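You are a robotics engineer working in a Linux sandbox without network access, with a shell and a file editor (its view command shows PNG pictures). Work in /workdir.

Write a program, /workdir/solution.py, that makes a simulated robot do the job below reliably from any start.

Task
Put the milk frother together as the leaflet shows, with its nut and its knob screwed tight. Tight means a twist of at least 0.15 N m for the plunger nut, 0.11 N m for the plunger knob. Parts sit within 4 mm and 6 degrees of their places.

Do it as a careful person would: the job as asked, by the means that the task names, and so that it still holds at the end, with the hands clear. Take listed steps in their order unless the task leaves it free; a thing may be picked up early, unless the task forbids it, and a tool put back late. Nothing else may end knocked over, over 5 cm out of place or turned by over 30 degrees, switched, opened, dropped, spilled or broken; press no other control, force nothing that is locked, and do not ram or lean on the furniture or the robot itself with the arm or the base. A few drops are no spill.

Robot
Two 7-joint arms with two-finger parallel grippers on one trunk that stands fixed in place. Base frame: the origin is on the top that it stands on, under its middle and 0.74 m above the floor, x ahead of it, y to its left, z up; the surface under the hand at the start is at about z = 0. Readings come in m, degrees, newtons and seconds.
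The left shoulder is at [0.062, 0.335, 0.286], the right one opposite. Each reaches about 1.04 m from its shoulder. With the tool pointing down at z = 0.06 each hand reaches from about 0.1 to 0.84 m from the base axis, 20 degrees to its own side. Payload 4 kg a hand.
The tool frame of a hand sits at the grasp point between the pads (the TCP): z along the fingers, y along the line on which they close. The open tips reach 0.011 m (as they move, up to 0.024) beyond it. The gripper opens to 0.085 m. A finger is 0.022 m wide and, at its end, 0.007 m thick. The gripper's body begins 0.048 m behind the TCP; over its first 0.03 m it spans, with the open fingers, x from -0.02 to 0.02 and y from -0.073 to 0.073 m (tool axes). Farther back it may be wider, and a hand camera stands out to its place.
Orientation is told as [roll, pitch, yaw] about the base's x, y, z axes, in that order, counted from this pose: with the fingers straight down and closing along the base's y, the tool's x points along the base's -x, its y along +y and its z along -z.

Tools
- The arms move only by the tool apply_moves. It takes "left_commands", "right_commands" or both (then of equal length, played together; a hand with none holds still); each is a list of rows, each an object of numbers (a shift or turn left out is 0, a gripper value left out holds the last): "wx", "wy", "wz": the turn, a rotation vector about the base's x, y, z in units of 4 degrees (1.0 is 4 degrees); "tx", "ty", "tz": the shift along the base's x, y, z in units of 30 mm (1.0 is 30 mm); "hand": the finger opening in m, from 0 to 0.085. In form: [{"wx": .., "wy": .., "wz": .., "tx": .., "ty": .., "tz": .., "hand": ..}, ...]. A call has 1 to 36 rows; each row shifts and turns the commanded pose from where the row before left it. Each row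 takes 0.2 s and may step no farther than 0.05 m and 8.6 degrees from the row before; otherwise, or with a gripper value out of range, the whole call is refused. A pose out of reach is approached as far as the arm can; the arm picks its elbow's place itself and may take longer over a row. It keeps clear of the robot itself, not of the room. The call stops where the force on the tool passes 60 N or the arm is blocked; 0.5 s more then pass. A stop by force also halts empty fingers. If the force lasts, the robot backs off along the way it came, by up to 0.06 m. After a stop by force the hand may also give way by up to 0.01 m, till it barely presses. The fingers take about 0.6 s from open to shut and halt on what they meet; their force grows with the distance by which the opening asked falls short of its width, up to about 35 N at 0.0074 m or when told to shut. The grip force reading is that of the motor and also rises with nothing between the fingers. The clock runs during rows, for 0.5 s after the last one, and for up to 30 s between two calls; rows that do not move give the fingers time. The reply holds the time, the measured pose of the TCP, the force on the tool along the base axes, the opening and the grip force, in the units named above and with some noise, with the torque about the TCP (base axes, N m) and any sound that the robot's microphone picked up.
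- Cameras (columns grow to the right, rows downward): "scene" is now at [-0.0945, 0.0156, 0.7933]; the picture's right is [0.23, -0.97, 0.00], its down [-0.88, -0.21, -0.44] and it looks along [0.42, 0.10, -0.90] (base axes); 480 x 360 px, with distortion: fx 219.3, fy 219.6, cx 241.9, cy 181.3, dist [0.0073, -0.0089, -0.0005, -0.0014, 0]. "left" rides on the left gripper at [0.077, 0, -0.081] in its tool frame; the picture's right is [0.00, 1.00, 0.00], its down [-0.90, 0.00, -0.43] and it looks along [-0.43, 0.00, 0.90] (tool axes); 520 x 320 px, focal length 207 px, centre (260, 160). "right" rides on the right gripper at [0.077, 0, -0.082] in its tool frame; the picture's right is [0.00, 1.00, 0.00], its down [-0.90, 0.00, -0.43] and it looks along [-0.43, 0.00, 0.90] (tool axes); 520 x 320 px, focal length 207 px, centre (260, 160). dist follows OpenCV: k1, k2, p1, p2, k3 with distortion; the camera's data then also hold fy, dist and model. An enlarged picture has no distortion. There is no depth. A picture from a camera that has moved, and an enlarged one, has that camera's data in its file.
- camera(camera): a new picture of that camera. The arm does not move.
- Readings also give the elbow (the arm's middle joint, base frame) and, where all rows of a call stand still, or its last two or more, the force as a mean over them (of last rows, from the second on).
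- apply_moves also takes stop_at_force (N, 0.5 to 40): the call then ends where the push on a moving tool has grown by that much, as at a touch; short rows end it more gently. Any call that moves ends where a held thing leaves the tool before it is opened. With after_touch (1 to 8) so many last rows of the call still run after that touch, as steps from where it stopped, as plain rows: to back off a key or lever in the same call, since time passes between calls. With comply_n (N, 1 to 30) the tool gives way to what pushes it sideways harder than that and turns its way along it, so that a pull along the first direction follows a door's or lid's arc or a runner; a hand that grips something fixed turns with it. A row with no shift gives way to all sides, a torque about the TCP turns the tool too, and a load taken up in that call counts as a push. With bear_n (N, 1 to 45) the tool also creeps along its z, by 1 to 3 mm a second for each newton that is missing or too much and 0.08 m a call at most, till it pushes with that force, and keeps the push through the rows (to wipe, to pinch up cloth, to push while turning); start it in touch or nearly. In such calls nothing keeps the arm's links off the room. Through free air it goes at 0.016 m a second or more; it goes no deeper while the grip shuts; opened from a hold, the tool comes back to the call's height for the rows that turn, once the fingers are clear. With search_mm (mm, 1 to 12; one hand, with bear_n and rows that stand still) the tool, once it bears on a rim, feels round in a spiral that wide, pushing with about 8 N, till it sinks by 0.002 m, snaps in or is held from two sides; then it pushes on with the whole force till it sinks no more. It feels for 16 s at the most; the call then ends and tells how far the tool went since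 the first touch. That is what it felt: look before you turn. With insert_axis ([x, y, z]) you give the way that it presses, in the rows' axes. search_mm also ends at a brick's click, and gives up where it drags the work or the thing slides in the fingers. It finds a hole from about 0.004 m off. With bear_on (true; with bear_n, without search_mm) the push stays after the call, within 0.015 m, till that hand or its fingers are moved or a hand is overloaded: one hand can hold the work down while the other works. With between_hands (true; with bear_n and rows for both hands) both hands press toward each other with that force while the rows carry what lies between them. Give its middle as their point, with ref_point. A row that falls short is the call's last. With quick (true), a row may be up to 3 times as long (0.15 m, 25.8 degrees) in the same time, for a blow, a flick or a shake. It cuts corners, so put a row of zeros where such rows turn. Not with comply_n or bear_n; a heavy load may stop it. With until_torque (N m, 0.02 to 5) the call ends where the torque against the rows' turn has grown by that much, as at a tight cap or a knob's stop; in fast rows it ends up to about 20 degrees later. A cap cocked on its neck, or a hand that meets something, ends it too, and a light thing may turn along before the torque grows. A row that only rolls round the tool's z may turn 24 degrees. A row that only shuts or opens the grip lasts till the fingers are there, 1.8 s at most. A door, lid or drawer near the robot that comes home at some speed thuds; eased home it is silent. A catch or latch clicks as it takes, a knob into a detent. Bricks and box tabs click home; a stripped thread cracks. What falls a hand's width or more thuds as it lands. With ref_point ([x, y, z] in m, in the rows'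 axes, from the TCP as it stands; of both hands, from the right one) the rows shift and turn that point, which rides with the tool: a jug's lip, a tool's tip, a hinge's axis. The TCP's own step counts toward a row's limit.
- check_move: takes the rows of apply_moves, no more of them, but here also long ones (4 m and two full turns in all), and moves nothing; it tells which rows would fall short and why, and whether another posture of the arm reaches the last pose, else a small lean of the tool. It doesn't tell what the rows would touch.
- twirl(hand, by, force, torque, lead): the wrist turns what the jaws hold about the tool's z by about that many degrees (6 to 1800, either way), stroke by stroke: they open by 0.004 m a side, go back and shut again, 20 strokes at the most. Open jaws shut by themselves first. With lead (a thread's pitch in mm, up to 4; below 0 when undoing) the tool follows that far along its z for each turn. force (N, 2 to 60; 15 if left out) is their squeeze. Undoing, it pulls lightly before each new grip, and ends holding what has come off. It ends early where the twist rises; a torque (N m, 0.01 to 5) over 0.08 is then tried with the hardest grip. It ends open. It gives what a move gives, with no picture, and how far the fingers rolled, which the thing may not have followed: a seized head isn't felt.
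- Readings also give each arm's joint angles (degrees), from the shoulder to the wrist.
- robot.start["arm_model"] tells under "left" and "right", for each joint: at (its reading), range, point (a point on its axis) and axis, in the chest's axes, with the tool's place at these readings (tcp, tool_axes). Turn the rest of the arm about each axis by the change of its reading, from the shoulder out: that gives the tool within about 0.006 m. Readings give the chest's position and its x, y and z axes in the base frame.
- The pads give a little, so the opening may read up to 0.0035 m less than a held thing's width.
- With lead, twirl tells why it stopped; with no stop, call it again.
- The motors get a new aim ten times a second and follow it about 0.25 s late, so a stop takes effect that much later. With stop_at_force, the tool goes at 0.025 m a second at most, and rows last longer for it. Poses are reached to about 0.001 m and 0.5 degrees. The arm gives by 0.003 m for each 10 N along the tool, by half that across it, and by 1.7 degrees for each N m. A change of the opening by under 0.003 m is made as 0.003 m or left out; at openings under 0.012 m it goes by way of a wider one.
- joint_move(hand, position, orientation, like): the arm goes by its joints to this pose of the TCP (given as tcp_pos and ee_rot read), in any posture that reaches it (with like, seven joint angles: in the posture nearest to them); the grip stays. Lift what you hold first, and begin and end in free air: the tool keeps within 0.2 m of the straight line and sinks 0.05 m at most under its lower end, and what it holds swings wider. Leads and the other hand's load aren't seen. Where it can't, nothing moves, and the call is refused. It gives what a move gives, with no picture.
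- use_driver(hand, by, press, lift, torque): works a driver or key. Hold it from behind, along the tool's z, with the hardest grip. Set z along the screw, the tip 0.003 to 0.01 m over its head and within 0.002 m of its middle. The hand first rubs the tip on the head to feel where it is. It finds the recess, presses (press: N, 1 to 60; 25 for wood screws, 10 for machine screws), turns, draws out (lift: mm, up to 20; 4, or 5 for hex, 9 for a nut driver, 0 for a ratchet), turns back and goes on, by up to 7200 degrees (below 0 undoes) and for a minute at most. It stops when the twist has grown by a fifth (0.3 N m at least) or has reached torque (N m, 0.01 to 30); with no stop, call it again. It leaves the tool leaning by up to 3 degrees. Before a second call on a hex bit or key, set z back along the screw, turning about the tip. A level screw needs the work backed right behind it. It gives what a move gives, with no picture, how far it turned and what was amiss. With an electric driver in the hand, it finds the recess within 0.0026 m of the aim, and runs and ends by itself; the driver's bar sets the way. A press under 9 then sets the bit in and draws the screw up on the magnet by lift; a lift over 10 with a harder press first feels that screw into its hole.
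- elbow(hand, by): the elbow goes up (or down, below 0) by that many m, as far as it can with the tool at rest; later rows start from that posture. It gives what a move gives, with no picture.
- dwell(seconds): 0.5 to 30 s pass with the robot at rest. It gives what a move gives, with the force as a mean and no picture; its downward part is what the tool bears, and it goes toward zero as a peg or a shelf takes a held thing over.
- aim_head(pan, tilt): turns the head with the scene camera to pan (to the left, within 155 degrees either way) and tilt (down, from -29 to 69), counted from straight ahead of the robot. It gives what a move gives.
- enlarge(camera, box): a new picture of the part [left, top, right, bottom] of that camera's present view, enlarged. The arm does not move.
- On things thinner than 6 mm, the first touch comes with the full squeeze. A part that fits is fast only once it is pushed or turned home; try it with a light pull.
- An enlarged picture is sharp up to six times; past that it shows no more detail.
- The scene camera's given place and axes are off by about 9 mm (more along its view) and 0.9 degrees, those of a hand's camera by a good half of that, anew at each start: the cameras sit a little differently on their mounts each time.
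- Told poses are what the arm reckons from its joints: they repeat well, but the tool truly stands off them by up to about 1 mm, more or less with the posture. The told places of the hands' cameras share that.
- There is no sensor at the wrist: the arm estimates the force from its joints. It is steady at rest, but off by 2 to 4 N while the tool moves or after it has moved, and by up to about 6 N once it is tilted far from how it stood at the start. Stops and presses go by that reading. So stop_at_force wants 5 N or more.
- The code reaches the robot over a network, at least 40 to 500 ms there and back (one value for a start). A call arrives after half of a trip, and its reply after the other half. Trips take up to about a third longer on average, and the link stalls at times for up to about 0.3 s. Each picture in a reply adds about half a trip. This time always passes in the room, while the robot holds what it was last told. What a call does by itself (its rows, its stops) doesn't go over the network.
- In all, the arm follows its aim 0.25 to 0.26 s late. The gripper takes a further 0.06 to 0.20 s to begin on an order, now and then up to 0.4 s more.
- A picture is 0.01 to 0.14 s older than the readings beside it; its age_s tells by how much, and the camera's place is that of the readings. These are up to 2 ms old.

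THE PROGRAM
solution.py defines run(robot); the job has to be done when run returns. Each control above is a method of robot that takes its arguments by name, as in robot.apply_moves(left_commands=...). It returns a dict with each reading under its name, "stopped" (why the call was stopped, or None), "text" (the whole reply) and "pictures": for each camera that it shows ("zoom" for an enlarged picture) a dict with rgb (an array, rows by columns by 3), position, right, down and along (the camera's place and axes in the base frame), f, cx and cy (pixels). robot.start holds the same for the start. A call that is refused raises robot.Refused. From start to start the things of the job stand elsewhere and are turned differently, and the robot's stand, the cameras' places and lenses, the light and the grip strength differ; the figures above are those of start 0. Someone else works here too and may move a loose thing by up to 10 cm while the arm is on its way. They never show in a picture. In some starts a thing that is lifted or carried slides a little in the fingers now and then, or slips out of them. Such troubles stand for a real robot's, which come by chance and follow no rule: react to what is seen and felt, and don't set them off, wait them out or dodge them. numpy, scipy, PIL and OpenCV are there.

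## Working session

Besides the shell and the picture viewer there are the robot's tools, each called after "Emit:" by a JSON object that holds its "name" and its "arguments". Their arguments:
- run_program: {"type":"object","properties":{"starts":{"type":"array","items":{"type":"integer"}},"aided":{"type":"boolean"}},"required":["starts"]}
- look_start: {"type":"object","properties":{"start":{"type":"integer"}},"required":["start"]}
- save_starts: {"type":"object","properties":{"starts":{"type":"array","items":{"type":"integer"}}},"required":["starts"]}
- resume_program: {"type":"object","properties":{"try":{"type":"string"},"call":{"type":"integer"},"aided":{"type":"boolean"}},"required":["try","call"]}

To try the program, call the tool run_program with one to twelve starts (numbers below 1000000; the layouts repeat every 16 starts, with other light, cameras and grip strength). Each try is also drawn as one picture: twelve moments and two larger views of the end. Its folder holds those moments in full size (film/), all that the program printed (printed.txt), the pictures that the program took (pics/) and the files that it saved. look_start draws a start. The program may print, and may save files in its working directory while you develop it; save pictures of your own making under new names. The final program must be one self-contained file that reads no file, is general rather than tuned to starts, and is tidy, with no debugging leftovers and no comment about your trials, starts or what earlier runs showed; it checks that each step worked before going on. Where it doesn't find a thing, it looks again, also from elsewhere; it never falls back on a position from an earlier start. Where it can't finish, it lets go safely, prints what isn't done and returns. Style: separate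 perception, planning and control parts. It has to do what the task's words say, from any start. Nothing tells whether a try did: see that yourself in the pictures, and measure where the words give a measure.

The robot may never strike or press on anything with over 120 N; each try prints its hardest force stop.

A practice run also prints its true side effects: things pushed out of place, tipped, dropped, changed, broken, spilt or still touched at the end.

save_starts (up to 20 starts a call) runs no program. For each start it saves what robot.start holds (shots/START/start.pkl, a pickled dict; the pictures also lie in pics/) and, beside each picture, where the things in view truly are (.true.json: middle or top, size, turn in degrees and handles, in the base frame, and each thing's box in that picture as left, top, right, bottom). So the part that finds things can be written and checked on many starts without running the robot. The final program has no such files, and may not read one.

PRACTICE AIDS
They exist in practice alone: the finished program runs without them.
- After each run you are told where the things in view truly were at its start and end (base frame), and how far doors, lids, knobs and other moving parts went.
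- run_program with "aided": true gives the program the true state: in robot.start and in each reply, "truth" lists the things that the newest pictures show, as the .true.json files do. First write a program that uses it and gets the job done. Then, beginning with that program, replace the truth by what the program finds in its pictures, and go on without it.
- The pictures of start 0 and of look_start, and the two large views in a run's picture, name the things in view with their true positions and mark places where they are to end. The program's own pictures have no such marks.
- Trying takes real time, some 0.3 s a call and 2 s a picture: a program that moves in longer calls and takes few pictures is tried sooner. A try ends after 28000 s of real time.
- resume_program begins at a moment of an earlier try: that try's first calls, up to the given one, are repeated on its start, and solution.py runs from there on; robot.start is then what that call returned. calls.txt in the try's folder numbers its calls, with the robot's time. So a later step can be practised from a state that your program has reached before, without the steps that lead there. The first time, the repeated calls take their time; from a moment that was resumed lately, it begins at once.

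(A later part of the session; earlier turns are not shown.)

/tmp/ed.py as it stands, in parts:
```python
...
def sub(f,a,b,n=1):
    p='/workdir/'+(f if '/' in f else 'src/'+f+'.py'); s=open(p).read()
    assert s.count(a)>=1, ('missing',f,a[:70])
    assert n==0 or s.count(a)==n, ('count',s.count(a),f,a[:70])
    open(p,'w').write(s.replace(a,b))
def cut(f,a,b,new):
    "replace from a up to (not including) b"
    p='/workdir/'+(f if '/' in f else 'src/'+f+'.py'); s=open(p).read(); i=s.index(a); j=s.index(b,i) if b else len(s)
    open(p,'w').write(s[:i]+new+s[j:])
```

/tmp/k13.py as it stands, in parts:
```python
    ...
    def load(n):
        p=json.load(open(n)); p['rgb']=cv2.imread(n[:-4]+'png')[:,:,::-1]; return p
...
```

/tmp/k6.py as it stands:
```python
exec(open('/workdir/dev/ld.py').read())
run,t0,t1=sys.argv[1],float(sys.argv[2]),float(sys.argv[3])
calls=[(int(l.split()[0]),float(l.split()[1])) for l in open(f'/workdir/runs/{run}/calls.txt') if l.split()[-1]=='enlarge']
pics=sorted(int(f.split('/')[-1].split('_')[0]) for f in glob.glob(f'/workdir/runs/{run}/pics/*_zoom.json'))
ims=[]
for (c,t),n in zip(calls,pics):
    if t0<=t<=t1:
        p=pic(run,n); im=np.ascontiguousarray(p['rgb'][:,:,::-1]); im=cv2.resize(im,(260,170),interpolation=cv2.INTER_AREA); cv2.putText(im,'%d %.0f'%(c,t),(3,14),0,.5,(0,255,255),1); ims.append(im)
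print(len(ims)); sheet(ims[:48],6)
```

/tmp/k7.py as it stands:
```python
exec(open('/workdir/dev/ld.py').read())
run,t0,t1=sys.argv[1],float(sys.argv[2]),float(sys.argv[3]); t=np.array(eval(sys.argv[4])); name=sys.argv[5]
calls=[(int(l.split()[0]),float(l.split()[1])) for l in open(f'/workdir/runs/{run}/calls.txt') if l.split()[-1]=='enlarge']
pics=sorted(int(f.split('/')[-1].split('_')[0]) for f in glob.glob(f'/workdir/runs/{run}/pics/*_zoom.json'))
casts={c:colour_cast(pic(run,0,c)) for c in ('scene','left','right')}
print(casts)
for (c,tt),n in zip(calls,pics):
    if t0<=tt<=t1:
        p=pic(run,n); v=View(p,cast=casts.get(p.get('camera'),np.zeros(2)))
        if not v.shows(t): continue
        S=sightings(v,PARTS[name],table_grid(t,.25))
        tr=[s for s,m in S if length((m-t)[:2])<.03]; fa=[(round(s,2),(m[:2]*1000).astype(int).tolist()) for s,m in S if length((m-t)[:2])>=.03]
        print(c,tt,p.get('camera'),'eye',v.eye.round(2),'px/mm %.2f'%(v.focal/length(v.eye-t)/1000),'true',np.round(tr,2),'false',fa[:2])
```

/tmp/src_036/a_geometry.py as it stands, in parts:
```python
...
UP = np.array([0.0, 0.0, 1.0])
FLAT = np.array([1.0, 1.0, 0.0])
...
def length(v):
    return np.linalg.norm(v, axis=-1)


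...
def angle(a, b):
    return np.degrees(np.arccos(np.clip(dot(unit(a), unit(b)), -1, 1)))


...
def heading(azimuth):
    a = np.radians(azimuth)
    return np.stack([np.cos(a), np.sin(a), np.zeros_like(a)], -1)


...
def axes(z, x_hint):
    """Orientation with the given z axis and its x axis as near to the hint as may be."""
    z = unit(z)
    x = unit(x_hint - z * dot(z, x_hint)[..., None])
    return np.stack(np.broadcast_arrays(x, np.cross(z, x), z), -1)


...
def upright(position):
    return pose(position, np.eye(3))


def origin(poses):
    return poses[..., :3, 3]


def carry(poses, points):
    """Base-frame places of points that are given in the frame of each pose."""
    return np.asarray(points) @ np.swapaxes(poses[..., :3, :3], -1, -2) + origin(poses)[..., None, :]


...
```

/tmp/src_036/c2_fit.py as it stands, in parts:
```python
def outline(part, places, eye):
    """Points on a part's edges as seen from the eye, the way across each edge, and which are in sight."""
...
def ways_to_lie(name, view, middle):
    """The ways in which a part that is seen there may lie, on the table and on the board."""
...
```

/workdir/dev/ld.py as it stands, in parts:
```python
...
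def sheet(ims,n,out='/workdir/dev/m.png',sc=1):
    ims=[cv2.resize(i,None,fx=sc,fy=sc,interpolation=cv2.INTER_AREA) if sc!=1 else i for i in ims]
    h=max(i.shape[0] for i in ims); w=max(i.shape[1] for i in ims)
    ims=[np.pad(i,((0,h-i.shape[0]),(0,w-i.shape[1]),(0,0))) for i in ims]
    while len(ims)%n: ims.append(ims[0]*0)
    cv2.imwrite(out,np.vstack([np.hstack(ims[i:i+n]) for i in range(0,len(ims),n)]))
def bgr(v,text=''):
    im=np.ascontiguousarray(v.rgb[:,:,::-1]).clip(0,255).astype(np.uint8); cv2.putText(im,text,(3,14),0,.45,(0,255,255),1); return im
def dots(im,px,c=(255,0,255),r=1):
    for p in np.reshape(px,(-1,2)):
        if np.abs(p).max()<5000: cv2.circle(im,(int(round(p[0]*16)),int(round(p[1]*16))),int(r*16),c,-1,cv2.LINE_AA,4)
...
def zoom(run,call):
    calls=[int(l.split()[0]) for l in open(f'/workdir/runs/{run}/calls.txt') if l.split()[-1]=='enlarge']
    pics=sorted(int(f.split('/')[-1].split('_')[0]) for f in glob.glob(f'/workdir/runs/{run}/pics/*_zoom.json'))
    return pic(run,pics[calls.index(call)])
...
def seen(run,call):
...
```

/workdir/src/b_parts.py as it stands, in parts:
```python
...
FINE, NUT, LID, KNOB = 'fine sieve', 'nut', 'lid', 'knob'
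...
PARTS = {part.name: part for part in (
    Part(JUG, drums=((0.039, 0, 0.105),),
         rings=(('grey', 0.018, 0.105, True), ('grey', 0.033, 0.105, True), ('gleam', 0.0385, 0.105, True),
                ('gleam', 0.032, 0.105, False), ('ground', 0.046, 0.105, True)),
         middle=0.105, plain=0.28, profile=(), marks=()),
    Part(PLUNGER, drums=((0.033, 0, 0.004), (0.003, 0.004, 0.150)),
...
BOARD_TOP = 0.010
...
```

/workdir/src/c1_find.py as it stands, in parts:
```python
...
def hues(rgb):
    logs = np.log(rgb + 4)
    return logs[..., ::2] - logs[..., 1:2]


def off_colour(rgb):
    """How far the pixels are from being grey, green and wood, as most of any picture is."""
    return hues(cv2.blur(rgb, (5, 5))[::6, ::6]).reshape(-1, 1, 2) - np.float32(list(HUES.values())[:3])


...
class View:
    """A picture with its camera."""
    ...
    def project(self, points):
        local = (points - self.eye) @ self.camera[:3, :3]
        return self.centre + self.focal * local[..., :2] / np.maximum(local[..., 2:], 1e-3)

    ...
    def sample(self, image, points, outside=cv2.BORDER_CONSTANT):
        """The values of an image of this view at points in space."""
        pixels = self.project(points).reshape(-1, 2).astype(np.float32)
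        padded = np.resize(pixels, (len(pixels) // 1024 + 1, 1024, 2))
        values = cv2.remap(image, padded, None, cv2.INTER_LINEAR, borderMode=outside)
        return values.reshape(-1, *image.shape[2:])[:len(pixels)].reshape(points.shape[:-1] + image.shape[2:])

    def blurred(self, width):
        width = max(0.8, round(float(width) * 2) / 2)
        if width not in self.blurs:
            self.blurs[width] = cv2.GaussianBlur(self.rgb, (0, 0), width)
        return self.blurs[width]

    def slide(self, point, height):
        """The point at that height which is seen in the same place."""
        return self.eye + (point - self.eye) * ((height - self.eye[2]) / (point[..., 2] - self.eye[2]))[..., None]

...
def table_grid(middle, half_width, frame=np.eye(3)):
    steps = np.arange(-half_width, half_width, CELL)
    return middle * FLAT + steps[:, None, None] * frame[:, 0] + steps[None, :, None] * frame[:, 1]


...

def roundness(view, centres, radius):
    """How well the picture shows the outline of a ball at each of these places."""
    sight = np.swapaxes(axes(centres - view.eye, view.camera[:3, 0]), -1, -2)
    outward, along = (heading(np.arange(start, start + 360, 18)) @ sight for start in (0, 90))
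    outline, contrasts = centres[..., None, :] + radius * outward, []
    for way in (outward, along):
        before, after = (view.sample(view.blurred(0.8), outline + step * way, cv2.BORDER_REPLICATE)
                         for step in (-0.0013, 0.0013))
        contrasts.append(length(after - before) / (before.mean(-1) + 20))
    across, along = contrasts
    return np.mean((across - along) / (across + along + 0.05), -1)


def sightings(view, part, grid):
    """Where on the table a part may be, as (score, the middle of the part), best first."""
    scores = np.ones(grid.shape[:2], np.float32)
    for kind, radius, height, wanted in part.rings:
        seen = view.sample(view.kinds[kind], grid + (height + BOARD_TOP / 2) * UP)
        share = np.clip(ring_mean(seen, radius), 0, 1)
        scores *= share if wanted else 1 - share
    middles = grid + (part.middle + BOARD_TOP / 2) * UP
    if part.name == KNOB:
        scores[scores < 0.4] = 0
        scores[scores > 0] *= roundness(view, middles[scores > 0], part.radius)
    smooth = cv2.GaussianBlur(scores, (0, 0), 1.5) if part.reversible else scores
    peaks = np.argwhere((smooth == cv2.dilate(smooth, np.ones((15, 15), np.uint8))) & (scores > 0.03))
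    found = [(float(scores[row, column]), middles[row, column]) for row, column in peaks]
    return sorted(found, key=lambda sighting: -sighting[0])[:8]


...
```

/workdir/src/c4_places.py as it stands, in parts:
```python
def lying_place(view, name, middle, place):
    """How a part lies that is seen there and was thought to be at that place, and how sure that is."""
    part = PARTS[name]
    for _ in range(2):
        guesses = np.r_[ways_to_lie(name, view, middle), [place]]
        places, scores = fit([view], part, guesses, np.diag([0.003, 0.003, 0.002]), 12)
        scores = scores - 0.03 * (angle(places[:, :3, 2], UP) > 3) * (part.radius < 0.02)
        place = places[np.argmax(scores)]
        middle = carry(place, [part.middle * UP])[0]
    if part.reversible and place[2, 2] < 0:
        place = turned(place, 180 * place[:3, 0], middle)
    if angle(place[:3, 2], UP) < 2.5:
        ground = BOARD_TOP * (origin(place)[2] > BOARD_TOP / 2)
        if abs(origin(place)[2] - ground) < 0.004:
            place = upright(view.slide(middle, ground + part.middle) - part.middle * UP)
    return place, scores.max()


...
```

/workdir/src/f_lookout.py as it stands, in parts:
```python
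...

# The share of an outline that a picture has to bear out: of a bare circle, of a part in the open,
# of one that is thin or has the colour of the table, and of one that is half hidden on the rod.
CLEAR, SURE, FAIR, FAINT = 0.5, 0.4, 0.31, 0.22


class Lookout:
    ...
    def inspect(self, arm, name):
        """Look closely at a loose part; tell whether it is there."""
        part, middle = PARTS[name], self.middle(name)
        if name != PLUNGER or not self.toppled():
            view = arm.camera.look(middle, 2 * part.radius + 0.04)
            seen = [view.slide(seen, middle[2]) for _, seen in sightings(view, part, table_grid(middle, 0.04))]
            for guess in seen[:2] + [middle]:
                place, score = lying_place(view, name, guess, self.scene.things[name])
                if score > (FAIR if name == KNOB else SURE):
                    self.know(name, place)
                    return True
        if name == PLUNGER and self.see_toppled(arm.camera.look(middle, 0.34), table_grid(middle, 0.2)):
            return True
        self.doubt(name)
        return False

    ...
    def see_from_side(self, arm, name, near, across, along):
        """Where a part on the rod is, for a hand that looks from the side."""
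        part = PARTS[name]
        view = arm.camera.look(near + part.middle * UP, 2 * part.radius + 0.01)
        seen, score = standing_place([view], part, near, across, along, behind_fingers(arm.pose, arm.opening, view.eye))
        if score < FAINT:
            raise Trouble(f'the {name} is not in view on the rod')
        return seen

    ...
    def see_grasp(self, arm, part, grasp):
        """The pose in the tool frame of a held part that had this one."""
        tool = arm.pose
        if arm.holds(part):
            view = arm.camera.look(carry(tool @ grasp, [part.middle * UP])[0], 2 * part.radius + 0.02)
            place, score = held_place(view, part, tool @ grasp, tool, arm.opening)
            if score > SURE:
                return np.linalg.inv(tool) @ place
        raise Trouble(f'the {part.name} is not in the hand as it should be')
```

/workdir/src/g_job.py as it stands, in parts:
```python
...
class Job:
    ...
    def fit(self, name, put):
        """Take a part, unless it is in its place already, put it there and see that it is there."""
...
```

View /workdir/dev/m.png

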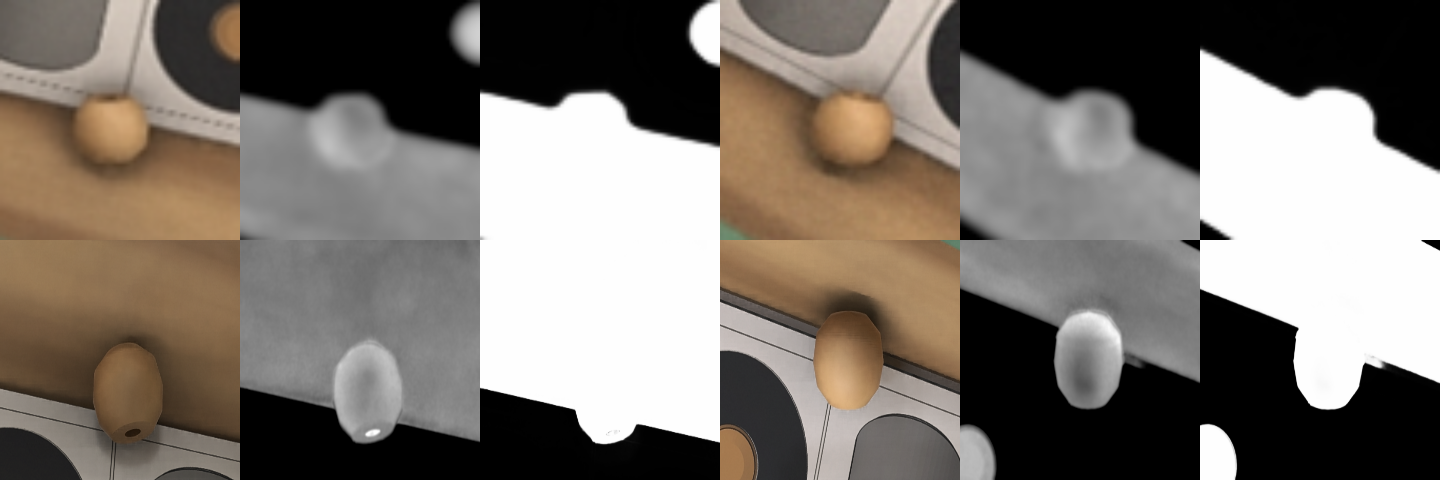

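```bash
cd /workdir; python3 /tmp/k6.py 041_start329 215 420; python3 /tmp/k7.py 041_start329 0 420 "[0.167,-0.056,0.013]" nut
```

```text
45
{'scene': array([0., 0.]), 'left': array([0.02, 0.  ]), 'right': array([-0.02,  0.02])}
3 2.7 None eye [-0.09  0.01  0.8 ] px/mm 0.24 true [0.56] false [(0.43, [249, -19]), (0.43, [329, 138])]
4 3.0 None eye [-0.09  0.01  0.8 ] px/mm 0.86 true [0.78] false [(0.45, [281, 4]), (0.45, [259, 36])]
6 8.3 None eye [-0.09  0.01  0.8 ] px/mm 0.76 true [0.7] false [(0.45, [257, -23]), (0.45, [263, 34])]
11 19.1 None eye [0.28 0.12 0.39] px/mm 0.76 true [0.59] false [(0.47, [375, 72]), (0.44, [233, 42])]
21 31.0 None eye [0.34 0.12 0.28] px/mm 0.87 true [0.72] false [(0.6, [359, 76]), (0.45, [109, 42])]
24 33.1 None eye [0.34 0.12 0.39] px/mm 0.46 true [0.85] false [(0.45, [-22, -59]), (0.44, [247, -11])]
28 48.0 None eye [0.33 0.15 0.39] px/mm 0.72 true [0.88] false [(0.55, [257, -161]), (0.49, [361, 80])]
36 57.3 None eye [0.32 0.19 0.3 ] px/mm 0.88 true [] false [(0.72, [359, 40]), (0.44, [275, 6])]
42 63.6 None eye [-0.09  0.01  0.8 ] px/mm 0.86 true [0.79] false [(0.44, [233, 32]), (0.44, [237, -21])]
44 69.1 None eye [-0.09  0.01  0.8 ] px/mm 0.76 true [0.72] false [(0.53, [77, 4]), (0.45, [279, 16])]
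61 99.1 None eye [0.36 0.2  0.4 ] px/mm 1.00 true [0.78] false [(0.5, [357, 56]), (0.45, [235, 44])]
89 146.8 None eye [0.27 0.17 0.36] px/mm 1.10 true [] false [(0.52, [59, -213]), (0.46, [319, -259])]
104 172.4 None eye [0.24 0.01 0.32] px/mm 1.05 true [0.79] false [(0.61, [323, -199]), (0.55, [387, 112])]
177 292.3 None eye [ 0.11 -0.12  0.32] px/mm 1.08 true [0.77] false [(0.69, [211, 96]), (0.59, [41, -13])]
179 294.6 None eye [ 0.11 -0.12  0.19] px/mm 4.94 true [0.8] false []
181 299.4 None eye [-0.09  0.01  0.8 ] px/mm 0.87 true [0.76] false [(0.5, [227, -75]), (0.47, [259, -99])]
183 300.9 None eye [-0.09  0.01  0.8 ] px/mm 0.76 true [0.71] false [(0.55, [77, 4]), (0.54, [77, -31])]
185 304.3 None eye [0.03 0.05 0.41] px/mm 0.80 true [0.67] false [(0.46, [235, 38]), (0.45, [291, 20])]
188 309.3 None eye [0.29 0.16 0.41] px/mm 0.74 true [0.52] false [(0.46, [363, 62]), (0.45, [227, -13])]
191 315.2 None eye [ 0.26 -0.13  0.41] px/mm 0.84 true [0.71] false [(0.53, [9, 62]), (0.49, [43, 14])]
195 322.0 None eye [ 0.14 -0.05  0.41] px/mm 0.88 true [0.69] false [(0.56, [43, 40]), (0.46, [47, 0])]
197 324.5 None eye [0.24 0.01 0.41] px/mm 0.85 true [0.7] false [(0.5, [387, 104]), (0.47, [45, 8])]
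202 333.9 None eye [0.26 0.04 0.41] px/mm 0.83 true [0.77] false [(0.49, [369, 90]), (0.44, [221, 34])]
216 367.7 None eye [ 0.14 -0.05  0.41] px/mm 0.94 true [0.71] false [(0.55, [43, 38]), (0.44, [25, -31])]
220 377.9 None eye [ 0.09 -0.25  0.41] px/mm 0.78 true [0.89] false [(0.45, [253, -7]), (0.44, [-8, -41])]
229 397.5 None eye [-0.09  0.01  0.8 ] px/mm 0.87 true [0.77] false [(0.45, [267, 32]), (0.44, [229, 30])]
231 399.3 None eye [-0.09  0.01  0.8 ] px/mm 0.77 true [0.71] false [(0.52, [369, -282]), (0.51, [367, -249])]
233 402.3 None eye [ 0.21 -0.02  0.41] px/mm 0.87 true [0.74] false [(0.52, [389, 100]), (0.44, [221, 24])]
234 402.8 None eye [ 0.21 -0.02  0.41] px/mm 3.08 true [0.74] false []
238 413.4 None eye [ 0.21 -0.02  0.35] px/mm 1.10 true [0.67] false [(0.46, [131, 166]), (0.46, [45, -13])]
240 415.7 None eye [ 0.21 -0.02  0.22] px/mm 4.65 true [0.77] false []
```

View /workdir/dev/m.png

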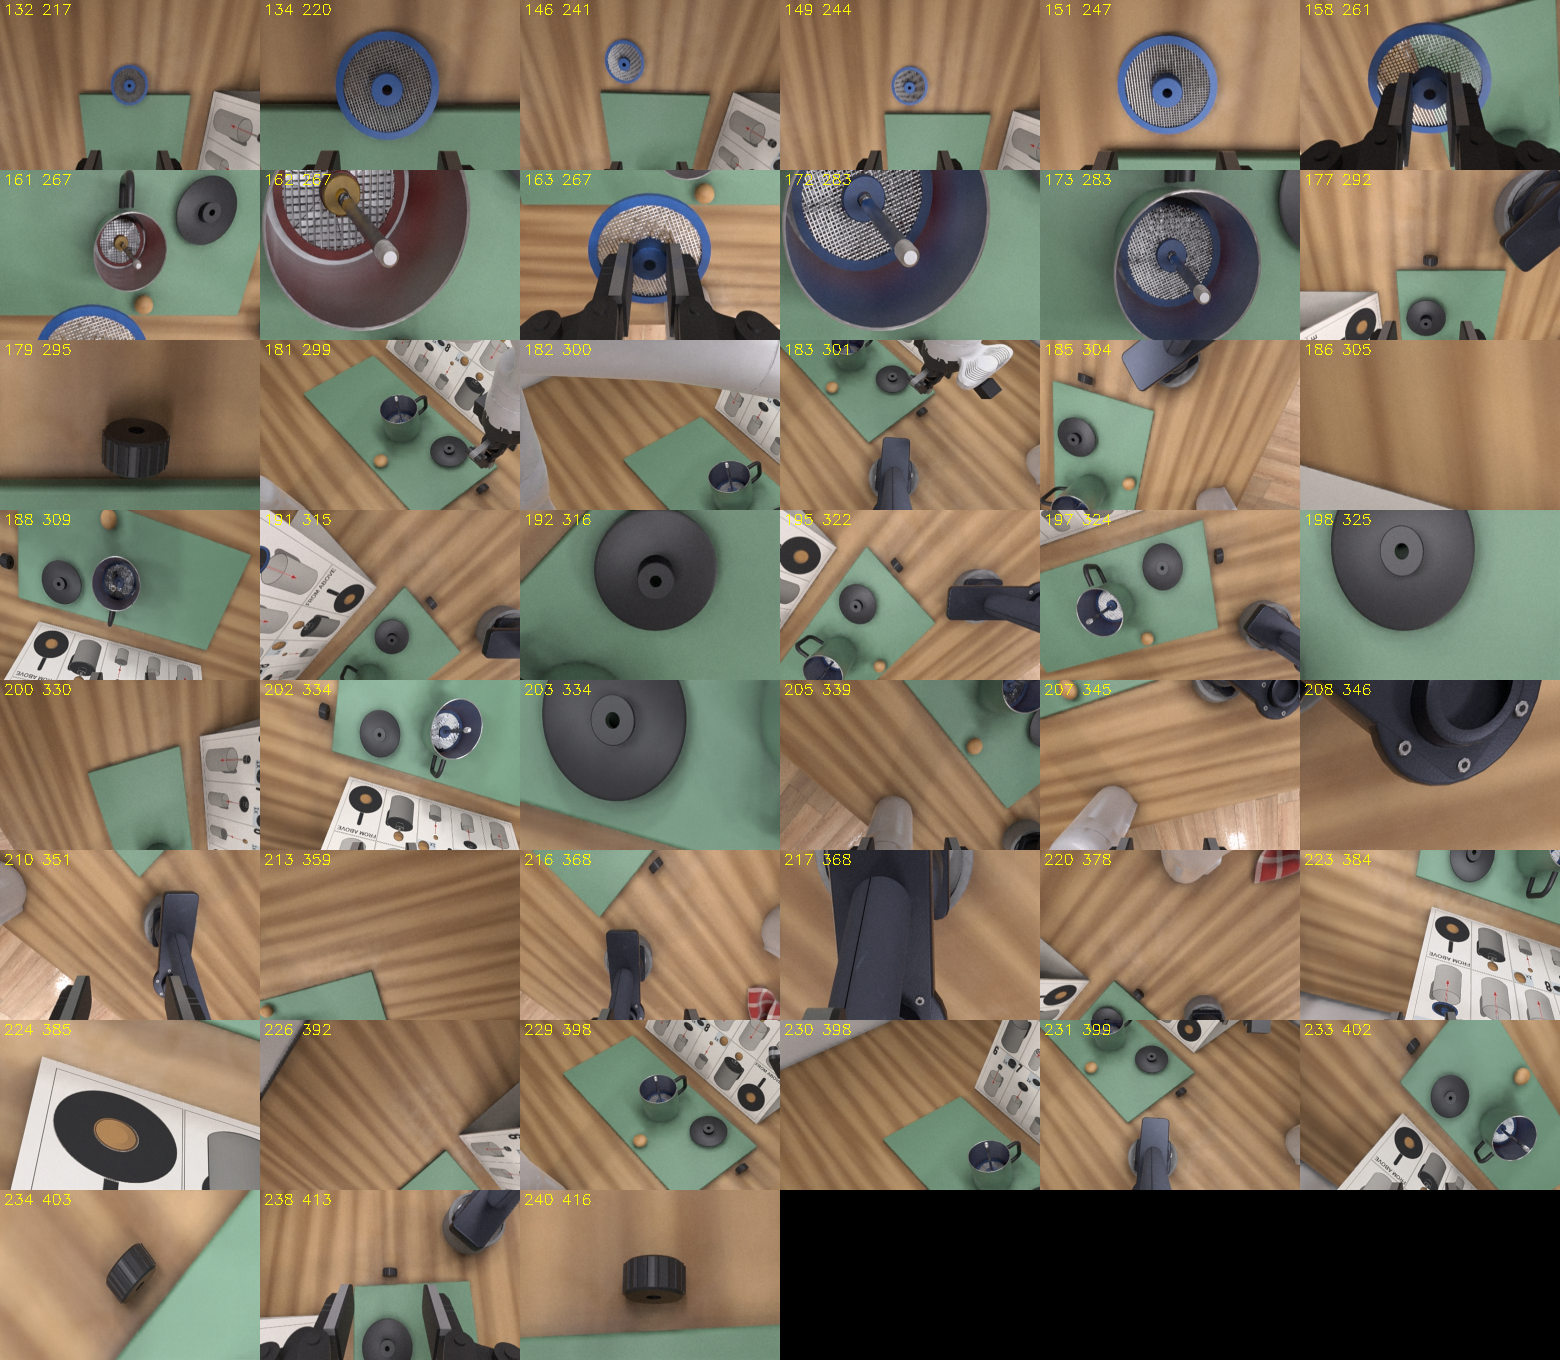

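```bash
cd /workdir; cat > /tmp/k16.py <<'E'
exec(open('/workdir/dev/ld.py').read())
run='041_start329'; t=np.array([.167,-.056,.013]); ims=[]
for c in (179,234,240,186,192,198,203,208,217,224):
    v=View(zoom(run,c)); mid=v.slide(v.eye+v.camera[:3,:3]@np.r_[(v.size/2-v.centre)/v.focal,1],.012)
    S=[v.slide(s,mid[2]) for _,s in sightings(v,PARTS[NUT],table_grid(mid,.04))]
    res=[lying_place(v,NUT,g,upright(mid-.007*UP)) for g in S[:2]+[mid]]
    print(c,[round(s,2) for s,_ in sightings(v,PARTS[NUT],table_grid(mid,.04))][:2],[(round(s,2),round(angle(p[:3,2],UP))) for p,s in res])
    pl,sc=max(res,key=lambda r:r[1])
    im=bgr(v,'%d %.2f'%(c,sc)); p,_,seen_=outline(PARTS[NUT],pl,v.eye); dots(im,v.project(p[seen_])); ims.append(im)
sheet(ims[:3],3)
E
python3 /tmp/k16.py
```

```text
179 [0.76] [(np.float64(0.36), 39), (np.float64(0.31), 24)]
234 [0.72] [(np.float64(0.55), 89), (np.float64(0.6), 90)]
240 [0.75] [(np.float64(0.32), 53), (np.float64(0.53), 90)]
186 [] [(np.float64(0.16), 62)]
192 [0.45, 0.44] [(np.float64(0.24), 86), (np.float64(0.27), 71), (np.float64(0.26), 67)]
198 [0.46] [(np.float64(0.23), 88), (np.float64(0.19), 40)]
203 [0.45] [(np.float64(0.23), 85), (np.float64(0.21), 87)]
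208 [0.44] [(np.float64(0.39), 63), (np.float64(0.39), 63)]
217 [0.36, 0.28] [(np.float64(0.28), 88), (np.float64(0.29), 58), (np.float64(0.22), 65)]
224 [0.35, 0.19] [(np.float64(0.32), 89), (np.float64(0.32), 90), (np.float64(0.27), 86)]
```

View /workdir/dev/m.png

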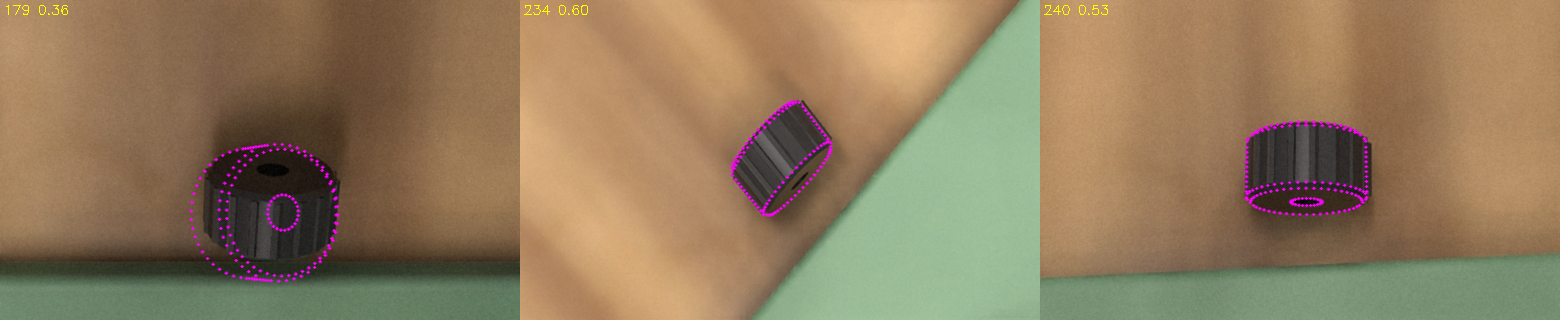

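```bash
cd /workdir; cp -r src /tmp/src_041; cat > /tmp/e2.py <<'E'
exec(open('/tmp/ed.py').read())
sub('c1_find','''def off_colour(rgb):
''','''def warmth(rgb):
    """The knob has more of this than the table, in shade as in light."""
    return hues(rgb) @ np.float32([0.5, -1])


def off_colour(rgb):
''')
sub('c1_find','''    def slide(self, point, height):
''','''    def with_warmth(self):
        """The same view with a fourth colour, in which the knob's edge stands out."""
        view = copy(self)
        view.rgb, view.blurs = np.dstack([self.rgb, 400 * warmth(self.rgb) - 90]), {}
        return view

    def slide(self, point, height):
''')
cut('c1_find','def roundness(','def sightings(','''def roundness(view, centres, radius):
    """How well the picture shows a ball at each of these places, by its outline and by its warmth."""
    sight = np.swapaxes(axes(centres - view.eye, view.camera[:3, 0]), -1, -2)
    outward, along = (heading(np.arange(start, start + 360, 18)) @ sight for start in (0, 90))
    outline = centres[..., None, :] + radius * outward

    def either_side(image, way):
        return [view.sample(image, outline + side * way, cv2.BORDER_REPLICATE) for side in (-1, 1)]

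    across, along = (length(after - before) / (before.mean(-1) + 20)
                     for before, after in (either_side(view.blurred(0.8), 0.0013 * way) for way in (outward, along)))
    inside, outside = either_side(warmth(view.blurred(1.5)), 0.0045 * outward)
    warmer = np.clip((inside.mean(-1) - np.percentile(outside, 95, axis=-1)) / 0.1, 0, 1)
    return (np.mean((across - along) / (across + along + 0.05), -1) + warmer) / 2


''')
sub('c4_places','''    part = PARTS[name]
    for _ in range(2):
''','''    part = PARTS[name]
    view = view.with_warmth() if name == KNOB else view
    small = part.radius < 0.02
    level = 10 if small else 2.5
    for _ in range(2):
''')
sub('c4_places',"(angle(places[:, :3, 2], UP) > 3) * (part.radius < 0.02)","small * (angle(places[:, :3, 2], UP) > level)")
sub('c4_places',"if angle(place[:3, 2], UP) < 2.5:","if angle(place[:3, 2], UP) < level:")
sub('f_lookout','''        """Look closely at a loose part; tell whether it is there."""
        part, middle = PARTS[name], self.middle(name)
''','''        """Look closely at a loose part; tell whether it is there, below the hand."""
        part, middle = PARTS[name], self.middle(name)
        if length((middle - origin(arm.pose)) * FLAT) > 0.2:
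            return False
''')
sub('f_lookout','''            for guess in seen[:2] + [middle]:
''','''            beside = (seen + [middle])[0] + 0.003 * heading([0, 90, 180, 270])
            for guess in (*seen[:2], middle, *beside):
''')
sub('f_lookout',"if score > (FAIR if name == KNOB else SURE):","if score > SURE:")
sub('f_lookout',"""# The share of an outline that a picture has to bear out: of a bare circle, of a part in the open,
# of one that is thin or has the colour of the table, and of one that is half hidden on the rod.
CLEAR, SURE, FAIR, FAINT = 0.5, 0.4, 0.31, 0.22
""","""# The share of an outline that a picture has to bear out: of a bare circle, a part in the open, a part on the rod.
CLEAR, SURE, FAINT = 0.5, 0.4, 0.22
""")
sub('f_lookout',"FAIR","(SURE + FAINT) / 2")
E
python3 /tmp/e2.py; head -32 src/a_geometry.py; cat /tmp/ed.py
```

```text
"""Put a milk frother together as its leaflet shows.

Order of work: plunger into the jug; coarse sieve, spacer, fine sieve and nut onto its rod; the nut
screwed tight (for this the plunger comes out of the jug and goes back in); lid; knob screwed tight.

The file has five parts: geometry, perception, planning, control and the job itself.
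Lengths are in metres, angles in degrees and forces in newtons. A pose is a 4 x 4 matrix in the
base frame. Functions on poses and points take whole arrays of them.
"""
from contextlib import contextmanager, suppress
from dataclasses import dataclass, replace
from functools import cached_property

import cv2
import numpy as np
from scipy.linalg import block_diag
from scipy.ndimage import uniform_filter1d
from scipy.optimize import least_squares
from scipy.spatial import ConvexHull
from scipy.spatial.distance import cdist
from scipy.spatial.transform import Rotation

# ======================================================================================
# Geometry
# ======================================================================================

UP = np.array([0.0, 0.0, 1.0])
FLAT = np.array([1.0, 1.0, 0.0])
TOOL_DOWN = np.diag([-1.0, 1.0, -1.0])


class Trouble(Exception):
import re,sys
def sub(f,a,b,n=1):
    p='/workdir/'+(f if '/' in f else 'src/'+f+'.py'); s=open(p).read()
    assert s.count(a)>=1, ('missing',f,a[:70])
    assert n==0 or s.count(a)==n, ('count',s.count(a),f,a[:70])
    open(p,'w').write(s.replace(a,b))
def cut(f,a,b,new):
    "replace from a up to (not including) b"
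    p='/workdir/'+(f if '/' in f else 'src/'+f+'.py'); s=open(p).read(); i=s.index(a); j=s.index(b,i) if b else len(s)
    open(p,'w').write(s[:i]+new+s[j:])
```

```bash
cd /workdir; cat > /tmp/e3.py <<'E'
exec(open('/tmp/ed.py').read())
sub('a_geometry',"from dataclasses","from copy import copy\nfrom dataclasses")
sub('c1_find',"400 * warmth(self.rgb) - 90]","np.maximum(GAIN * (warmth(self.rgb) - 0.25), 0)]")
E
python3 /tmp/e3.py; cat > /tmp/k17.py <<'E'
exec(open('/workdir/dev/ld.py').read())
D=pickle.load(open('/tmp/knobs.pkl','rb'))
for d in D:
    v=View.__new__(View); v.__dict__=d['v']; v.rgb=np.float32(v.rgb); d['v']=v
    if (d['run'],d['c']) in (('041_start324',408),('036_start140',413)): d['skip']=1
GAIN=float(sys.argv[1]); R=[]
for d in D:
    if 'skip' in d: continue
    v=d['v']
    mid=d['t'] if d['true'] else v.slide(v.eye+v.camera[:3,:3]@np.r_[(v.size/2-v.centre)/v.focal,1],.012)
    SS=sightings(v,PARTS[KNOB],table_grid(mid,.04)); S=[v.slide(s,mid[2]) for _,s in SS]
    res=[]
    for g in (*S[:2],mid,*((S+[mid])[0]+.003*heading([0,90,180,270]))):
        res.append(lying_place(v,KNOB,g,upright(mid-.012*UP)))
        if res[-1][1]>SURE: break
    pl,s=max(res,key=lambda r:r[1]); m=carry(pl,[.013*UP])[0]
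    R.append((d['true'],d['t'][2]<.02,float(s),angle(pl[:3,2],UP),length((m-d['t'])[:2]),m[2]-d['t'][2],d,len(res),SS[0][0] if SS else 0))
for name,sel in (('wood',[r for r in R if r[0] and r[1]]),('board',[r for r in R if r[0] and not r[1]])):
    print(GAIN,name,len(sel),'scores',np.sort([r[2] for r in sel])[:6].round(2),'sight',np.sort([r[8] for r in sel])[:6].round(2),'tries',max(r[7] for r in sel),'err',np.percentile([r[4]*1e3 for r in sel],[50,90,100]).round(1),
      'odd',[(r[6]['run'][:3]+'_'+r[6]['run'][9:],r[6]['c'],round(r[2],2),round(r[3]),round(r[6]['tilt']),round(r[4]*1e3),round(r[5]*1e3)) for r in sel if abs(r[3]-r[6]['tilt'])>3 or abs(r[5])>.004])
F=sorted([(round(r[2],2),round(r[8],2),r[6]['run'][9:],r[6]['c']) for r in R if not r[0]],reverse=True); print('false',len(F),F[:7])
E
(python3 /tmp/k17.py 400 > /tmp/o1.txt 2>&1 &); python3 /tmp/k17.py 600; sleep 3; cat /tmp/o1.txt
```

```text
600.0 wood 35 scores [0.45 0.51 0.54 0.54 0.57 0.57] sight [0.43 0.43 0.47 0.51 0.54 0.55] tries 1 err [1.5 4.2 7.3] odd [('033_61', 382, 0.7, 0, 135, 7, -1), ('034_113', 430, 0.83, 0, 52, 2, 0), ('034_113', 464, 0.63, 47, 0, 3, 2), ('034_120', 442, 0.57, 0, 6, 0, 0), ('036_141', 421, 0.68, 0, 135, 5, -1), ('040_317', 375, 0.64, 98, 136, 0, 0), ('040_317', 381, 0.68, 0, 135, 6, -1)]
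600.0 board 33 scores [0.7  0.77 0.77 0.77 0.78 0.79] sight [0.65 0.73 0.76 0.78 0.79 0.8 ] tries 1 err [0.9 1.6 2.9] odd [('033_61', 409, 0.79, 53, 49, 1, 1), ('033_93', 404, 0.77, 104, 100, 3, -1)]
false 30 [(0.47, 0.07, '113', 444), (0.46, 0.12, '310', 465), (0.42, 0.1, '324', 493), (0.38, 0.09, '324', 496), (0.36, 0, '324', 448), (0.35, 0.15, '113', 449), (0.35, 0.09, '310', 455)]
400.0 wood 35 scores [0.45 0.48 0.5  0.51 0.56 0.57] sight [0.43 0.43 0.47 0.51 0.54 0.55] tries 1 err [1.3 2.1 7.4] odd [('033_61', 382, 0.66, 0, 135, 7, -1), ('034_113', 430, 0.81, 0, 52, 2, 0), ('034_113', 464, 0.6, 47, 0, 3, 2), ('034_120', 442, 0.57, 0, 6, 0, 0), ('041_324', 414, 0.66, 0, 0, 4, 10), ('041_328', 401, 0.45, 11, 0, 2, 0)]
400.0 board 33 scores [0.71 0.72 0.74 0.75 0.75 0.76] sight [0.65 0.73 0.76 0.78 0.79 0.8 ] tries 1 err [0.9 1.6 2.6] odd [('033_61', 409, 0.77, 53, 49, 1, 1), ('033_93', 404, 0.74, 104, 100, 3, -1)]
false 30 [(0.53, 0.07, '113', 444), (0.41, 0.12, '310', 465), (0.39, 0.1, '324', 493), (0.36, 0.09, '324', 496), (0.36, 0.09, '310', 455), (0.36, 0, '324', 448), (0.33, 0.08, '324', 429)]
```

```bash
cd /workdir; cat > /tmp/k18.py <<'E'
exec(open('/workdir/dev/ld.py').read())
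D=pickle.load(open('/tmp/knobs.pkl','rb'))
for d in D:
    v=View.__new__(View); v.__dict__=d['v']; v.rgb=np.float32(v.rgb); d['v']=v
D=[d for d in D if (d['run'],d['c']) not in (('041_start324',408),('036_start140',413))]
GAIN=400
def pure(v,k):
    u=copy(v); u.blurs={}; u.rgb=np.repeat(np.maximum(k*(warmth(v.rgb)-.45)+80,0)[...,None],3,-1); return u
def lp(views,middle,place,pen,snap):
    part=PARTS[KNOB]; view=views[0]
    for _ in range(2):
        guesses = np.r_[ways_to_lie(KNOB, view, middle), [place]]
        places, scores = fit(views, part, guesses, np.diag([0.003, 0.003, 0.002]), 12)
        scores = scores - 0.03 * (angle(places[:, :3, 2], UP) > pen)
        place = places[np.argmax(scores)]; middle = carry(place, [part.middle * UP])[0]
    if angle(place[:3, 2], UP) < snap:
        ground = BOARD_TOP * (origin(place)[2] > BOARD_TOP / 2)
        if abs(origin(place)[2] - ground) < 0.004: place = upright(view.slide(middle, ground + part.middle) - part.middle * UP)
    return place, scores.max()
for mode in sys.argv[1:]:
    kind,pen=mode.split(':'); pen=float(pen); R=[]
    for d in D:
        v=d['v']
        if d['true'] and d['t'][2]>.02 and abs(d['t'][2]-.023)<.0005 and d['c']%3: continue
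        views={'plain':[v],'four':[v.with_warmth()],'two':[v,pure(v,250)],'two4':[v,v.with_warmth()],'pure':[pure(v,250)]}[kind]
        mid=d['t'] if d['true'] else v.slide(v.eye+v.camera[:3,:3]@np.r_[(v.size/2-v.centre)/v.focal,1],.012)
        SS=sightings(v,PARTS[KNOB],table_grid(mid,.04)); S=[v.slide(s,mid[2]) for _,s in SS]
        pl,s=lp(views,(S+[mid])[0],upright(mid-.012*UP),pen,10); m=carry(pl,[.013*UP])[0]
        want=0 if round(d['t'][2]*1000)%10==3 else d['tilt']
        R.append((d['true'],d['t'][2]<.02,float(s),angle(pl[:3,2],UP),length((m-d['t'])[:2]),m[2]-d['t'][2],d,want))
    T=[r for r in R if r[0]]
    print(mode,len(T),'scores',np.sort([r[2] for r in T])[:6].round(2),'odd',[(r[6]['run'][:3]+'_'+r[6]['run'][9:],r[6]['c'],round(r[2],2),round(r[3]),round(r[7]),round(r[4]*1e3),round(r[5]*1e3)) for r in T if abs(r[3]-r[7])>6 or abs(r[5])>.004],
      'false',np.sort([r[2] for r in R if not r[0]])[::-1][:5].round(2),flush=True)
E
(python3 /tmp/k18.py plain:3 four:3 pure:10 plain:10 > /tmp/o1.txt 2>&1 &); python3 /tmp/k18.py two:3 two:10 two4:3; sleep 3; cat /tmp/o1.txt
```

```text
two:3 46 scores [0.35 0.41 0.42 0.43 0.43 0.44] odd [('041_324', 414, 0.48, 0, 0, 4, 10)] false [0.34 0.32 0.32 0.3  0.28]
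two:10 46 scores [0.38 0.41 0.43 0.44 0.45 0.45] odd [('041_324', 414, 0.48, 0, 0, 4, 10)] false [0.39 0.34 0.32 0.32 0.3 ]
Still running in the background as job /tmp/bash_jobs.1000/22273e874a75 (pid 16925).
```

```bash
free -m; kill -- -$(cat /tmp/bash_jobs.1000/22273e874a75/pid); pkill -f k18.py; cat /tmp/o1.txt; cat /tmp/bash_jobs.1000/22273e874a75/stdout
```

```text
               total        used        free      shared  buff/cache   available
Mem:            3984        1597        2234          13         410        2387
Swap:              0           0           0
plain:3 46 scores [0.28 0.29 0.35 0.36 0.36 0.4 ] odd [('034_113', 430, 0.49, 163, 0, 6, 1), ('041_324', 414, 0.66, 0, 0, 4, 10), ('041_328', 446, 0.29, 0, 0, 4, 10)] false [0.33 0.31 0.31 0.3  0.26]
four:3 46 scores [0.42 0.47 0.49 0.49 0.54 0.55] odd [('034_113', 464, 0.6, 47, 0, 3, 2), ('041_324', 414, 0.66, 0, 0, 4, 10), ('041_328', 401, 0.42, 42, 0, 2, 2)] false [0.39 0.39 0.36 0.36 0.35]
pure:10 46 scores [0.42 0.47 0.48 0.49 0.5  0.5 ] odd [('033_93', 379, 0.55, 0, 136, 2, -1), ('034_113', 464, 0.58, 46, 0, 3, 2), ('036_140', 421, 0.53, 39, 0, 0, 1), ('036_141', 421, 0.68, 0, 135, 6, -1), ('040_317', 375, 0.55, 98, 136, 1, 1), ('041_328', 401, 0.42, 42, 0, 2, 2)] false [0.37 0.34 0.33 0.33 0.32]
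plain:10 46 scores [0.28 0.29 0.35 0.36 0.39 0.4 ] odd [('034_113', 430, 0.49, 163, 0, 6, 1), ('041_324', 414, 0.66, 0, 0, 4, 10), ('041_328', 446, 0.29, 0, 0, 4, 10)] false [0.33 0.31 0.31 0.3  0.26]
two:3 46 scores [0.35 0.41 0.42 0.43 0.43 0.44] odd [('041_324', 414, 0.48, 0, 0, 4, 10)] false [0.34 0.32 0.32 0.3  0.28]
two:10 46 scores [0.38 0.41 0.43 0.44 0.45 0.45] odd [('041_324', 414, 0.48, 0, 0, 4, 10)] false [0.39 0.34 0.32 0.32 0.3 ]
```

```bash
cd /workdir; cat > /tmp/e4.py <<'E'
exec(open('/tmp/ed.py').read())
cut('c1_find','    def with_warmth(','    def slide(','''    def of_warmth(self):
        """The same view in shades of warmth, with the table a middle grey."""
        view = copy(self)
        view.rgb, view.blurs = np.dstack([np.maximum(400 * warmth(self.rgb) - 100, 0)] * 3), {}
        return view

''')
sub('c4_places',"    view = view.with_warmth() if name == KNOB else view\n","    views = [view, view.of_warmth()] if name == KNOB else [view]\n")
sub('c4_places',"fit([view], part, guesses, np.diag([0.003, 0.003, 0.002]), 12)","fit(views, part, guesses, np.diag([0.003, 0.003, 0.002]), 12)")
E
python3 /tmp/e4.py; cat > /tmp/k17.py <<'E'
exec(open('/workdir/dev/ld.py').read())
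D=pickle.load(open('/tmp/knobs.pkl','rb')); R=[]
for d in D[int(sys.argv[1])::2]:
    if (d['run'],d['c']) in (('041_start324',408),('036_start140',413)): continue
    v=View.__new__(View); v.__dict__=dict(d['v']); v.rgb=np.float32(v.rgb); v.blurs={}
    mid=d['t'] if d['true'] else v.slide(v.eye+v.camera[:3,:3]@np.r_[(v.size/2-v.centre)/v.focal,1],.012)
    SS=sightings(v,PARTS[KNOB],table_grid(mid,.04)); S=[v.slide(s,mid[2]) for _,s in SS]
    res=[]
    for g in (*S[:2],mid,*((S+[mid])[0]+.003*heading([0,90,180,270]))):
        res.append(lying_place(v,KNOB,g,upright(mid-.012*UP)))
        if res[-1][1]>SURE: break
    pl,s=max(res,key=lambda r:r[1]); m=carry(pl,[.013*UP])[0]; want=0 if round(d['t'][2]*1000)%10==3 else d['tilt']
    R.append((d['true'],d['t'][2]<.02,float(s),angle(pl[:3,2],UP),length((m-d['t'])[:2]),m[2]-d['t'][2],d,len(res),SS[0][0] if SS else 0,want))
for name,sel in (('wood',[r for r in R if r[0] and r[1]]),('board',[r for r in R if r[0] and not r[1]])):
    print(name,len(sel),'scores',np.sort([r[2] for r in sel])[:6].round(2),'sight',np.sort([r[8] for r in sel])[:6].round(2),'tries',max(r[7] for r in sel),'err',np.percentile([r[4]*1e3 for r in sel],[50,90,100]).round(1),
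      'odd',[(r[6]['run'][:3]+'_'+r[6]['run'][9:],r[6]['c'],round(r[2],2),round(r[3]),round(r[9]),round(r[4]*1e3),round(r[5]*1e3)) for r in sel if abs(r[3]-r[9])>5 or abs(r[5])>.004])
F=sorted([(round(r[2],2),round(r[8],2),r[6]['run'][9:],r[6]['c']) for r in R if not r[0]],reverse=True); print('false',len(F),F[:5])
E
(timeout 200 python3 /tmp/k17.py 0 > /tmp/o1.txt 2>&1 &); timeout 200 python3 /tmp/k17.py 1; sleep 8; cat /tmp/o1.txt
```

```text
(no output)
```

```bash
free -m; ps aux --sort=-%cpu | head -6 | cut -c1-160; cat /tmp/o1.txt; ls -la /tmp/knobs.pkl; df -h /tmp | tail -1
```

```text
               total        used        free      shared  buff/cache   available
Mem:            3984         413        3366          13         462        3571
Swap:              0           0           0
USER       PID %CPU %MEM    VSZ   RSS TTY      STAT START   TIME COMMAND
root      2630  0.5  0.0      0     0 ?        I    03:33   5:22 [kdamond.0]
root         1  0.4  0.3  69472 15596 ?        S<Ll Dec23   6:00 /process_api --firecracker-init --addr 0.0.0.0:2024 --max-ws-buffer-size 32768 --block-local-co
root        43  0.0  0.0      0     0 ?        SN   Dec23   0:17 [khugepaged]
root     16247  0.0  0.0      0     0 ?        I    18:29   0:00 [kworker/0:1-virtio_vsock]
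-rw-r--r-- 1 agent agent 49988196 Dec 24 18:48 /tmp/knobs.pkl
/dev/vda        252G  6.4G   75G   8% /
```

```bash
cd /workdir; cat > /tmp/k19.py <<'E'
exec(open('/workdir/dev/ld.py').read())
import cProfile,pstats
v=View(zoom('041_start328',407)); mid=np.array([.219,-.128,.013])
pr=cProfile.Profile(); pr.enable(); t=time.time(); print(lying_place(v,KNOB,mid,upright(mid-.012*UP))[1],time.time()-t); t=time.time(); sightings(v,PARTS[KNOB],table_grid(mid,.04)); print(time.time()-t); pr.disable()
pstats.Stats(pr).sort_stats('tottime').print_stats(6)
t=time.time(); print(lying_place(v,NUT,mid,upright(mid-.012*UP))[1],time.time()-t)
E
timeout 100 python3 /tmp/k19.py | grep -v '^$' | cut -c1-150
```

```text
0.40660460525941167 4.069185018539429
0.11025810241699219
         80098 function calls (80090 primitive calls) in 4.179 seconds
   Ordered by: internal time
   List reduced from 272 to 6 due to restriction <6>
   ncalls  tottime  percall  cumtime  percall filename:lineno(function)
       73    1.158    0.016    1.158    0.016 <string>:315(project)
       32    0.978    0.031    3.089    0.097 <string>:529(edges)
     2286    0.673    0.000    0.673    0.000 {method 'reduce' of 'numpy.ufunc' objects}
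       16    0.254    0.016    0.266    0.017 <string>:546(robust_solution)
       41    0.185    0.005    0.185    0.005 {remap}
        2    0.116    0.058    4.062    2.031 <string>:558(fit)
0.1805212938043897 1.2230033874511719
```

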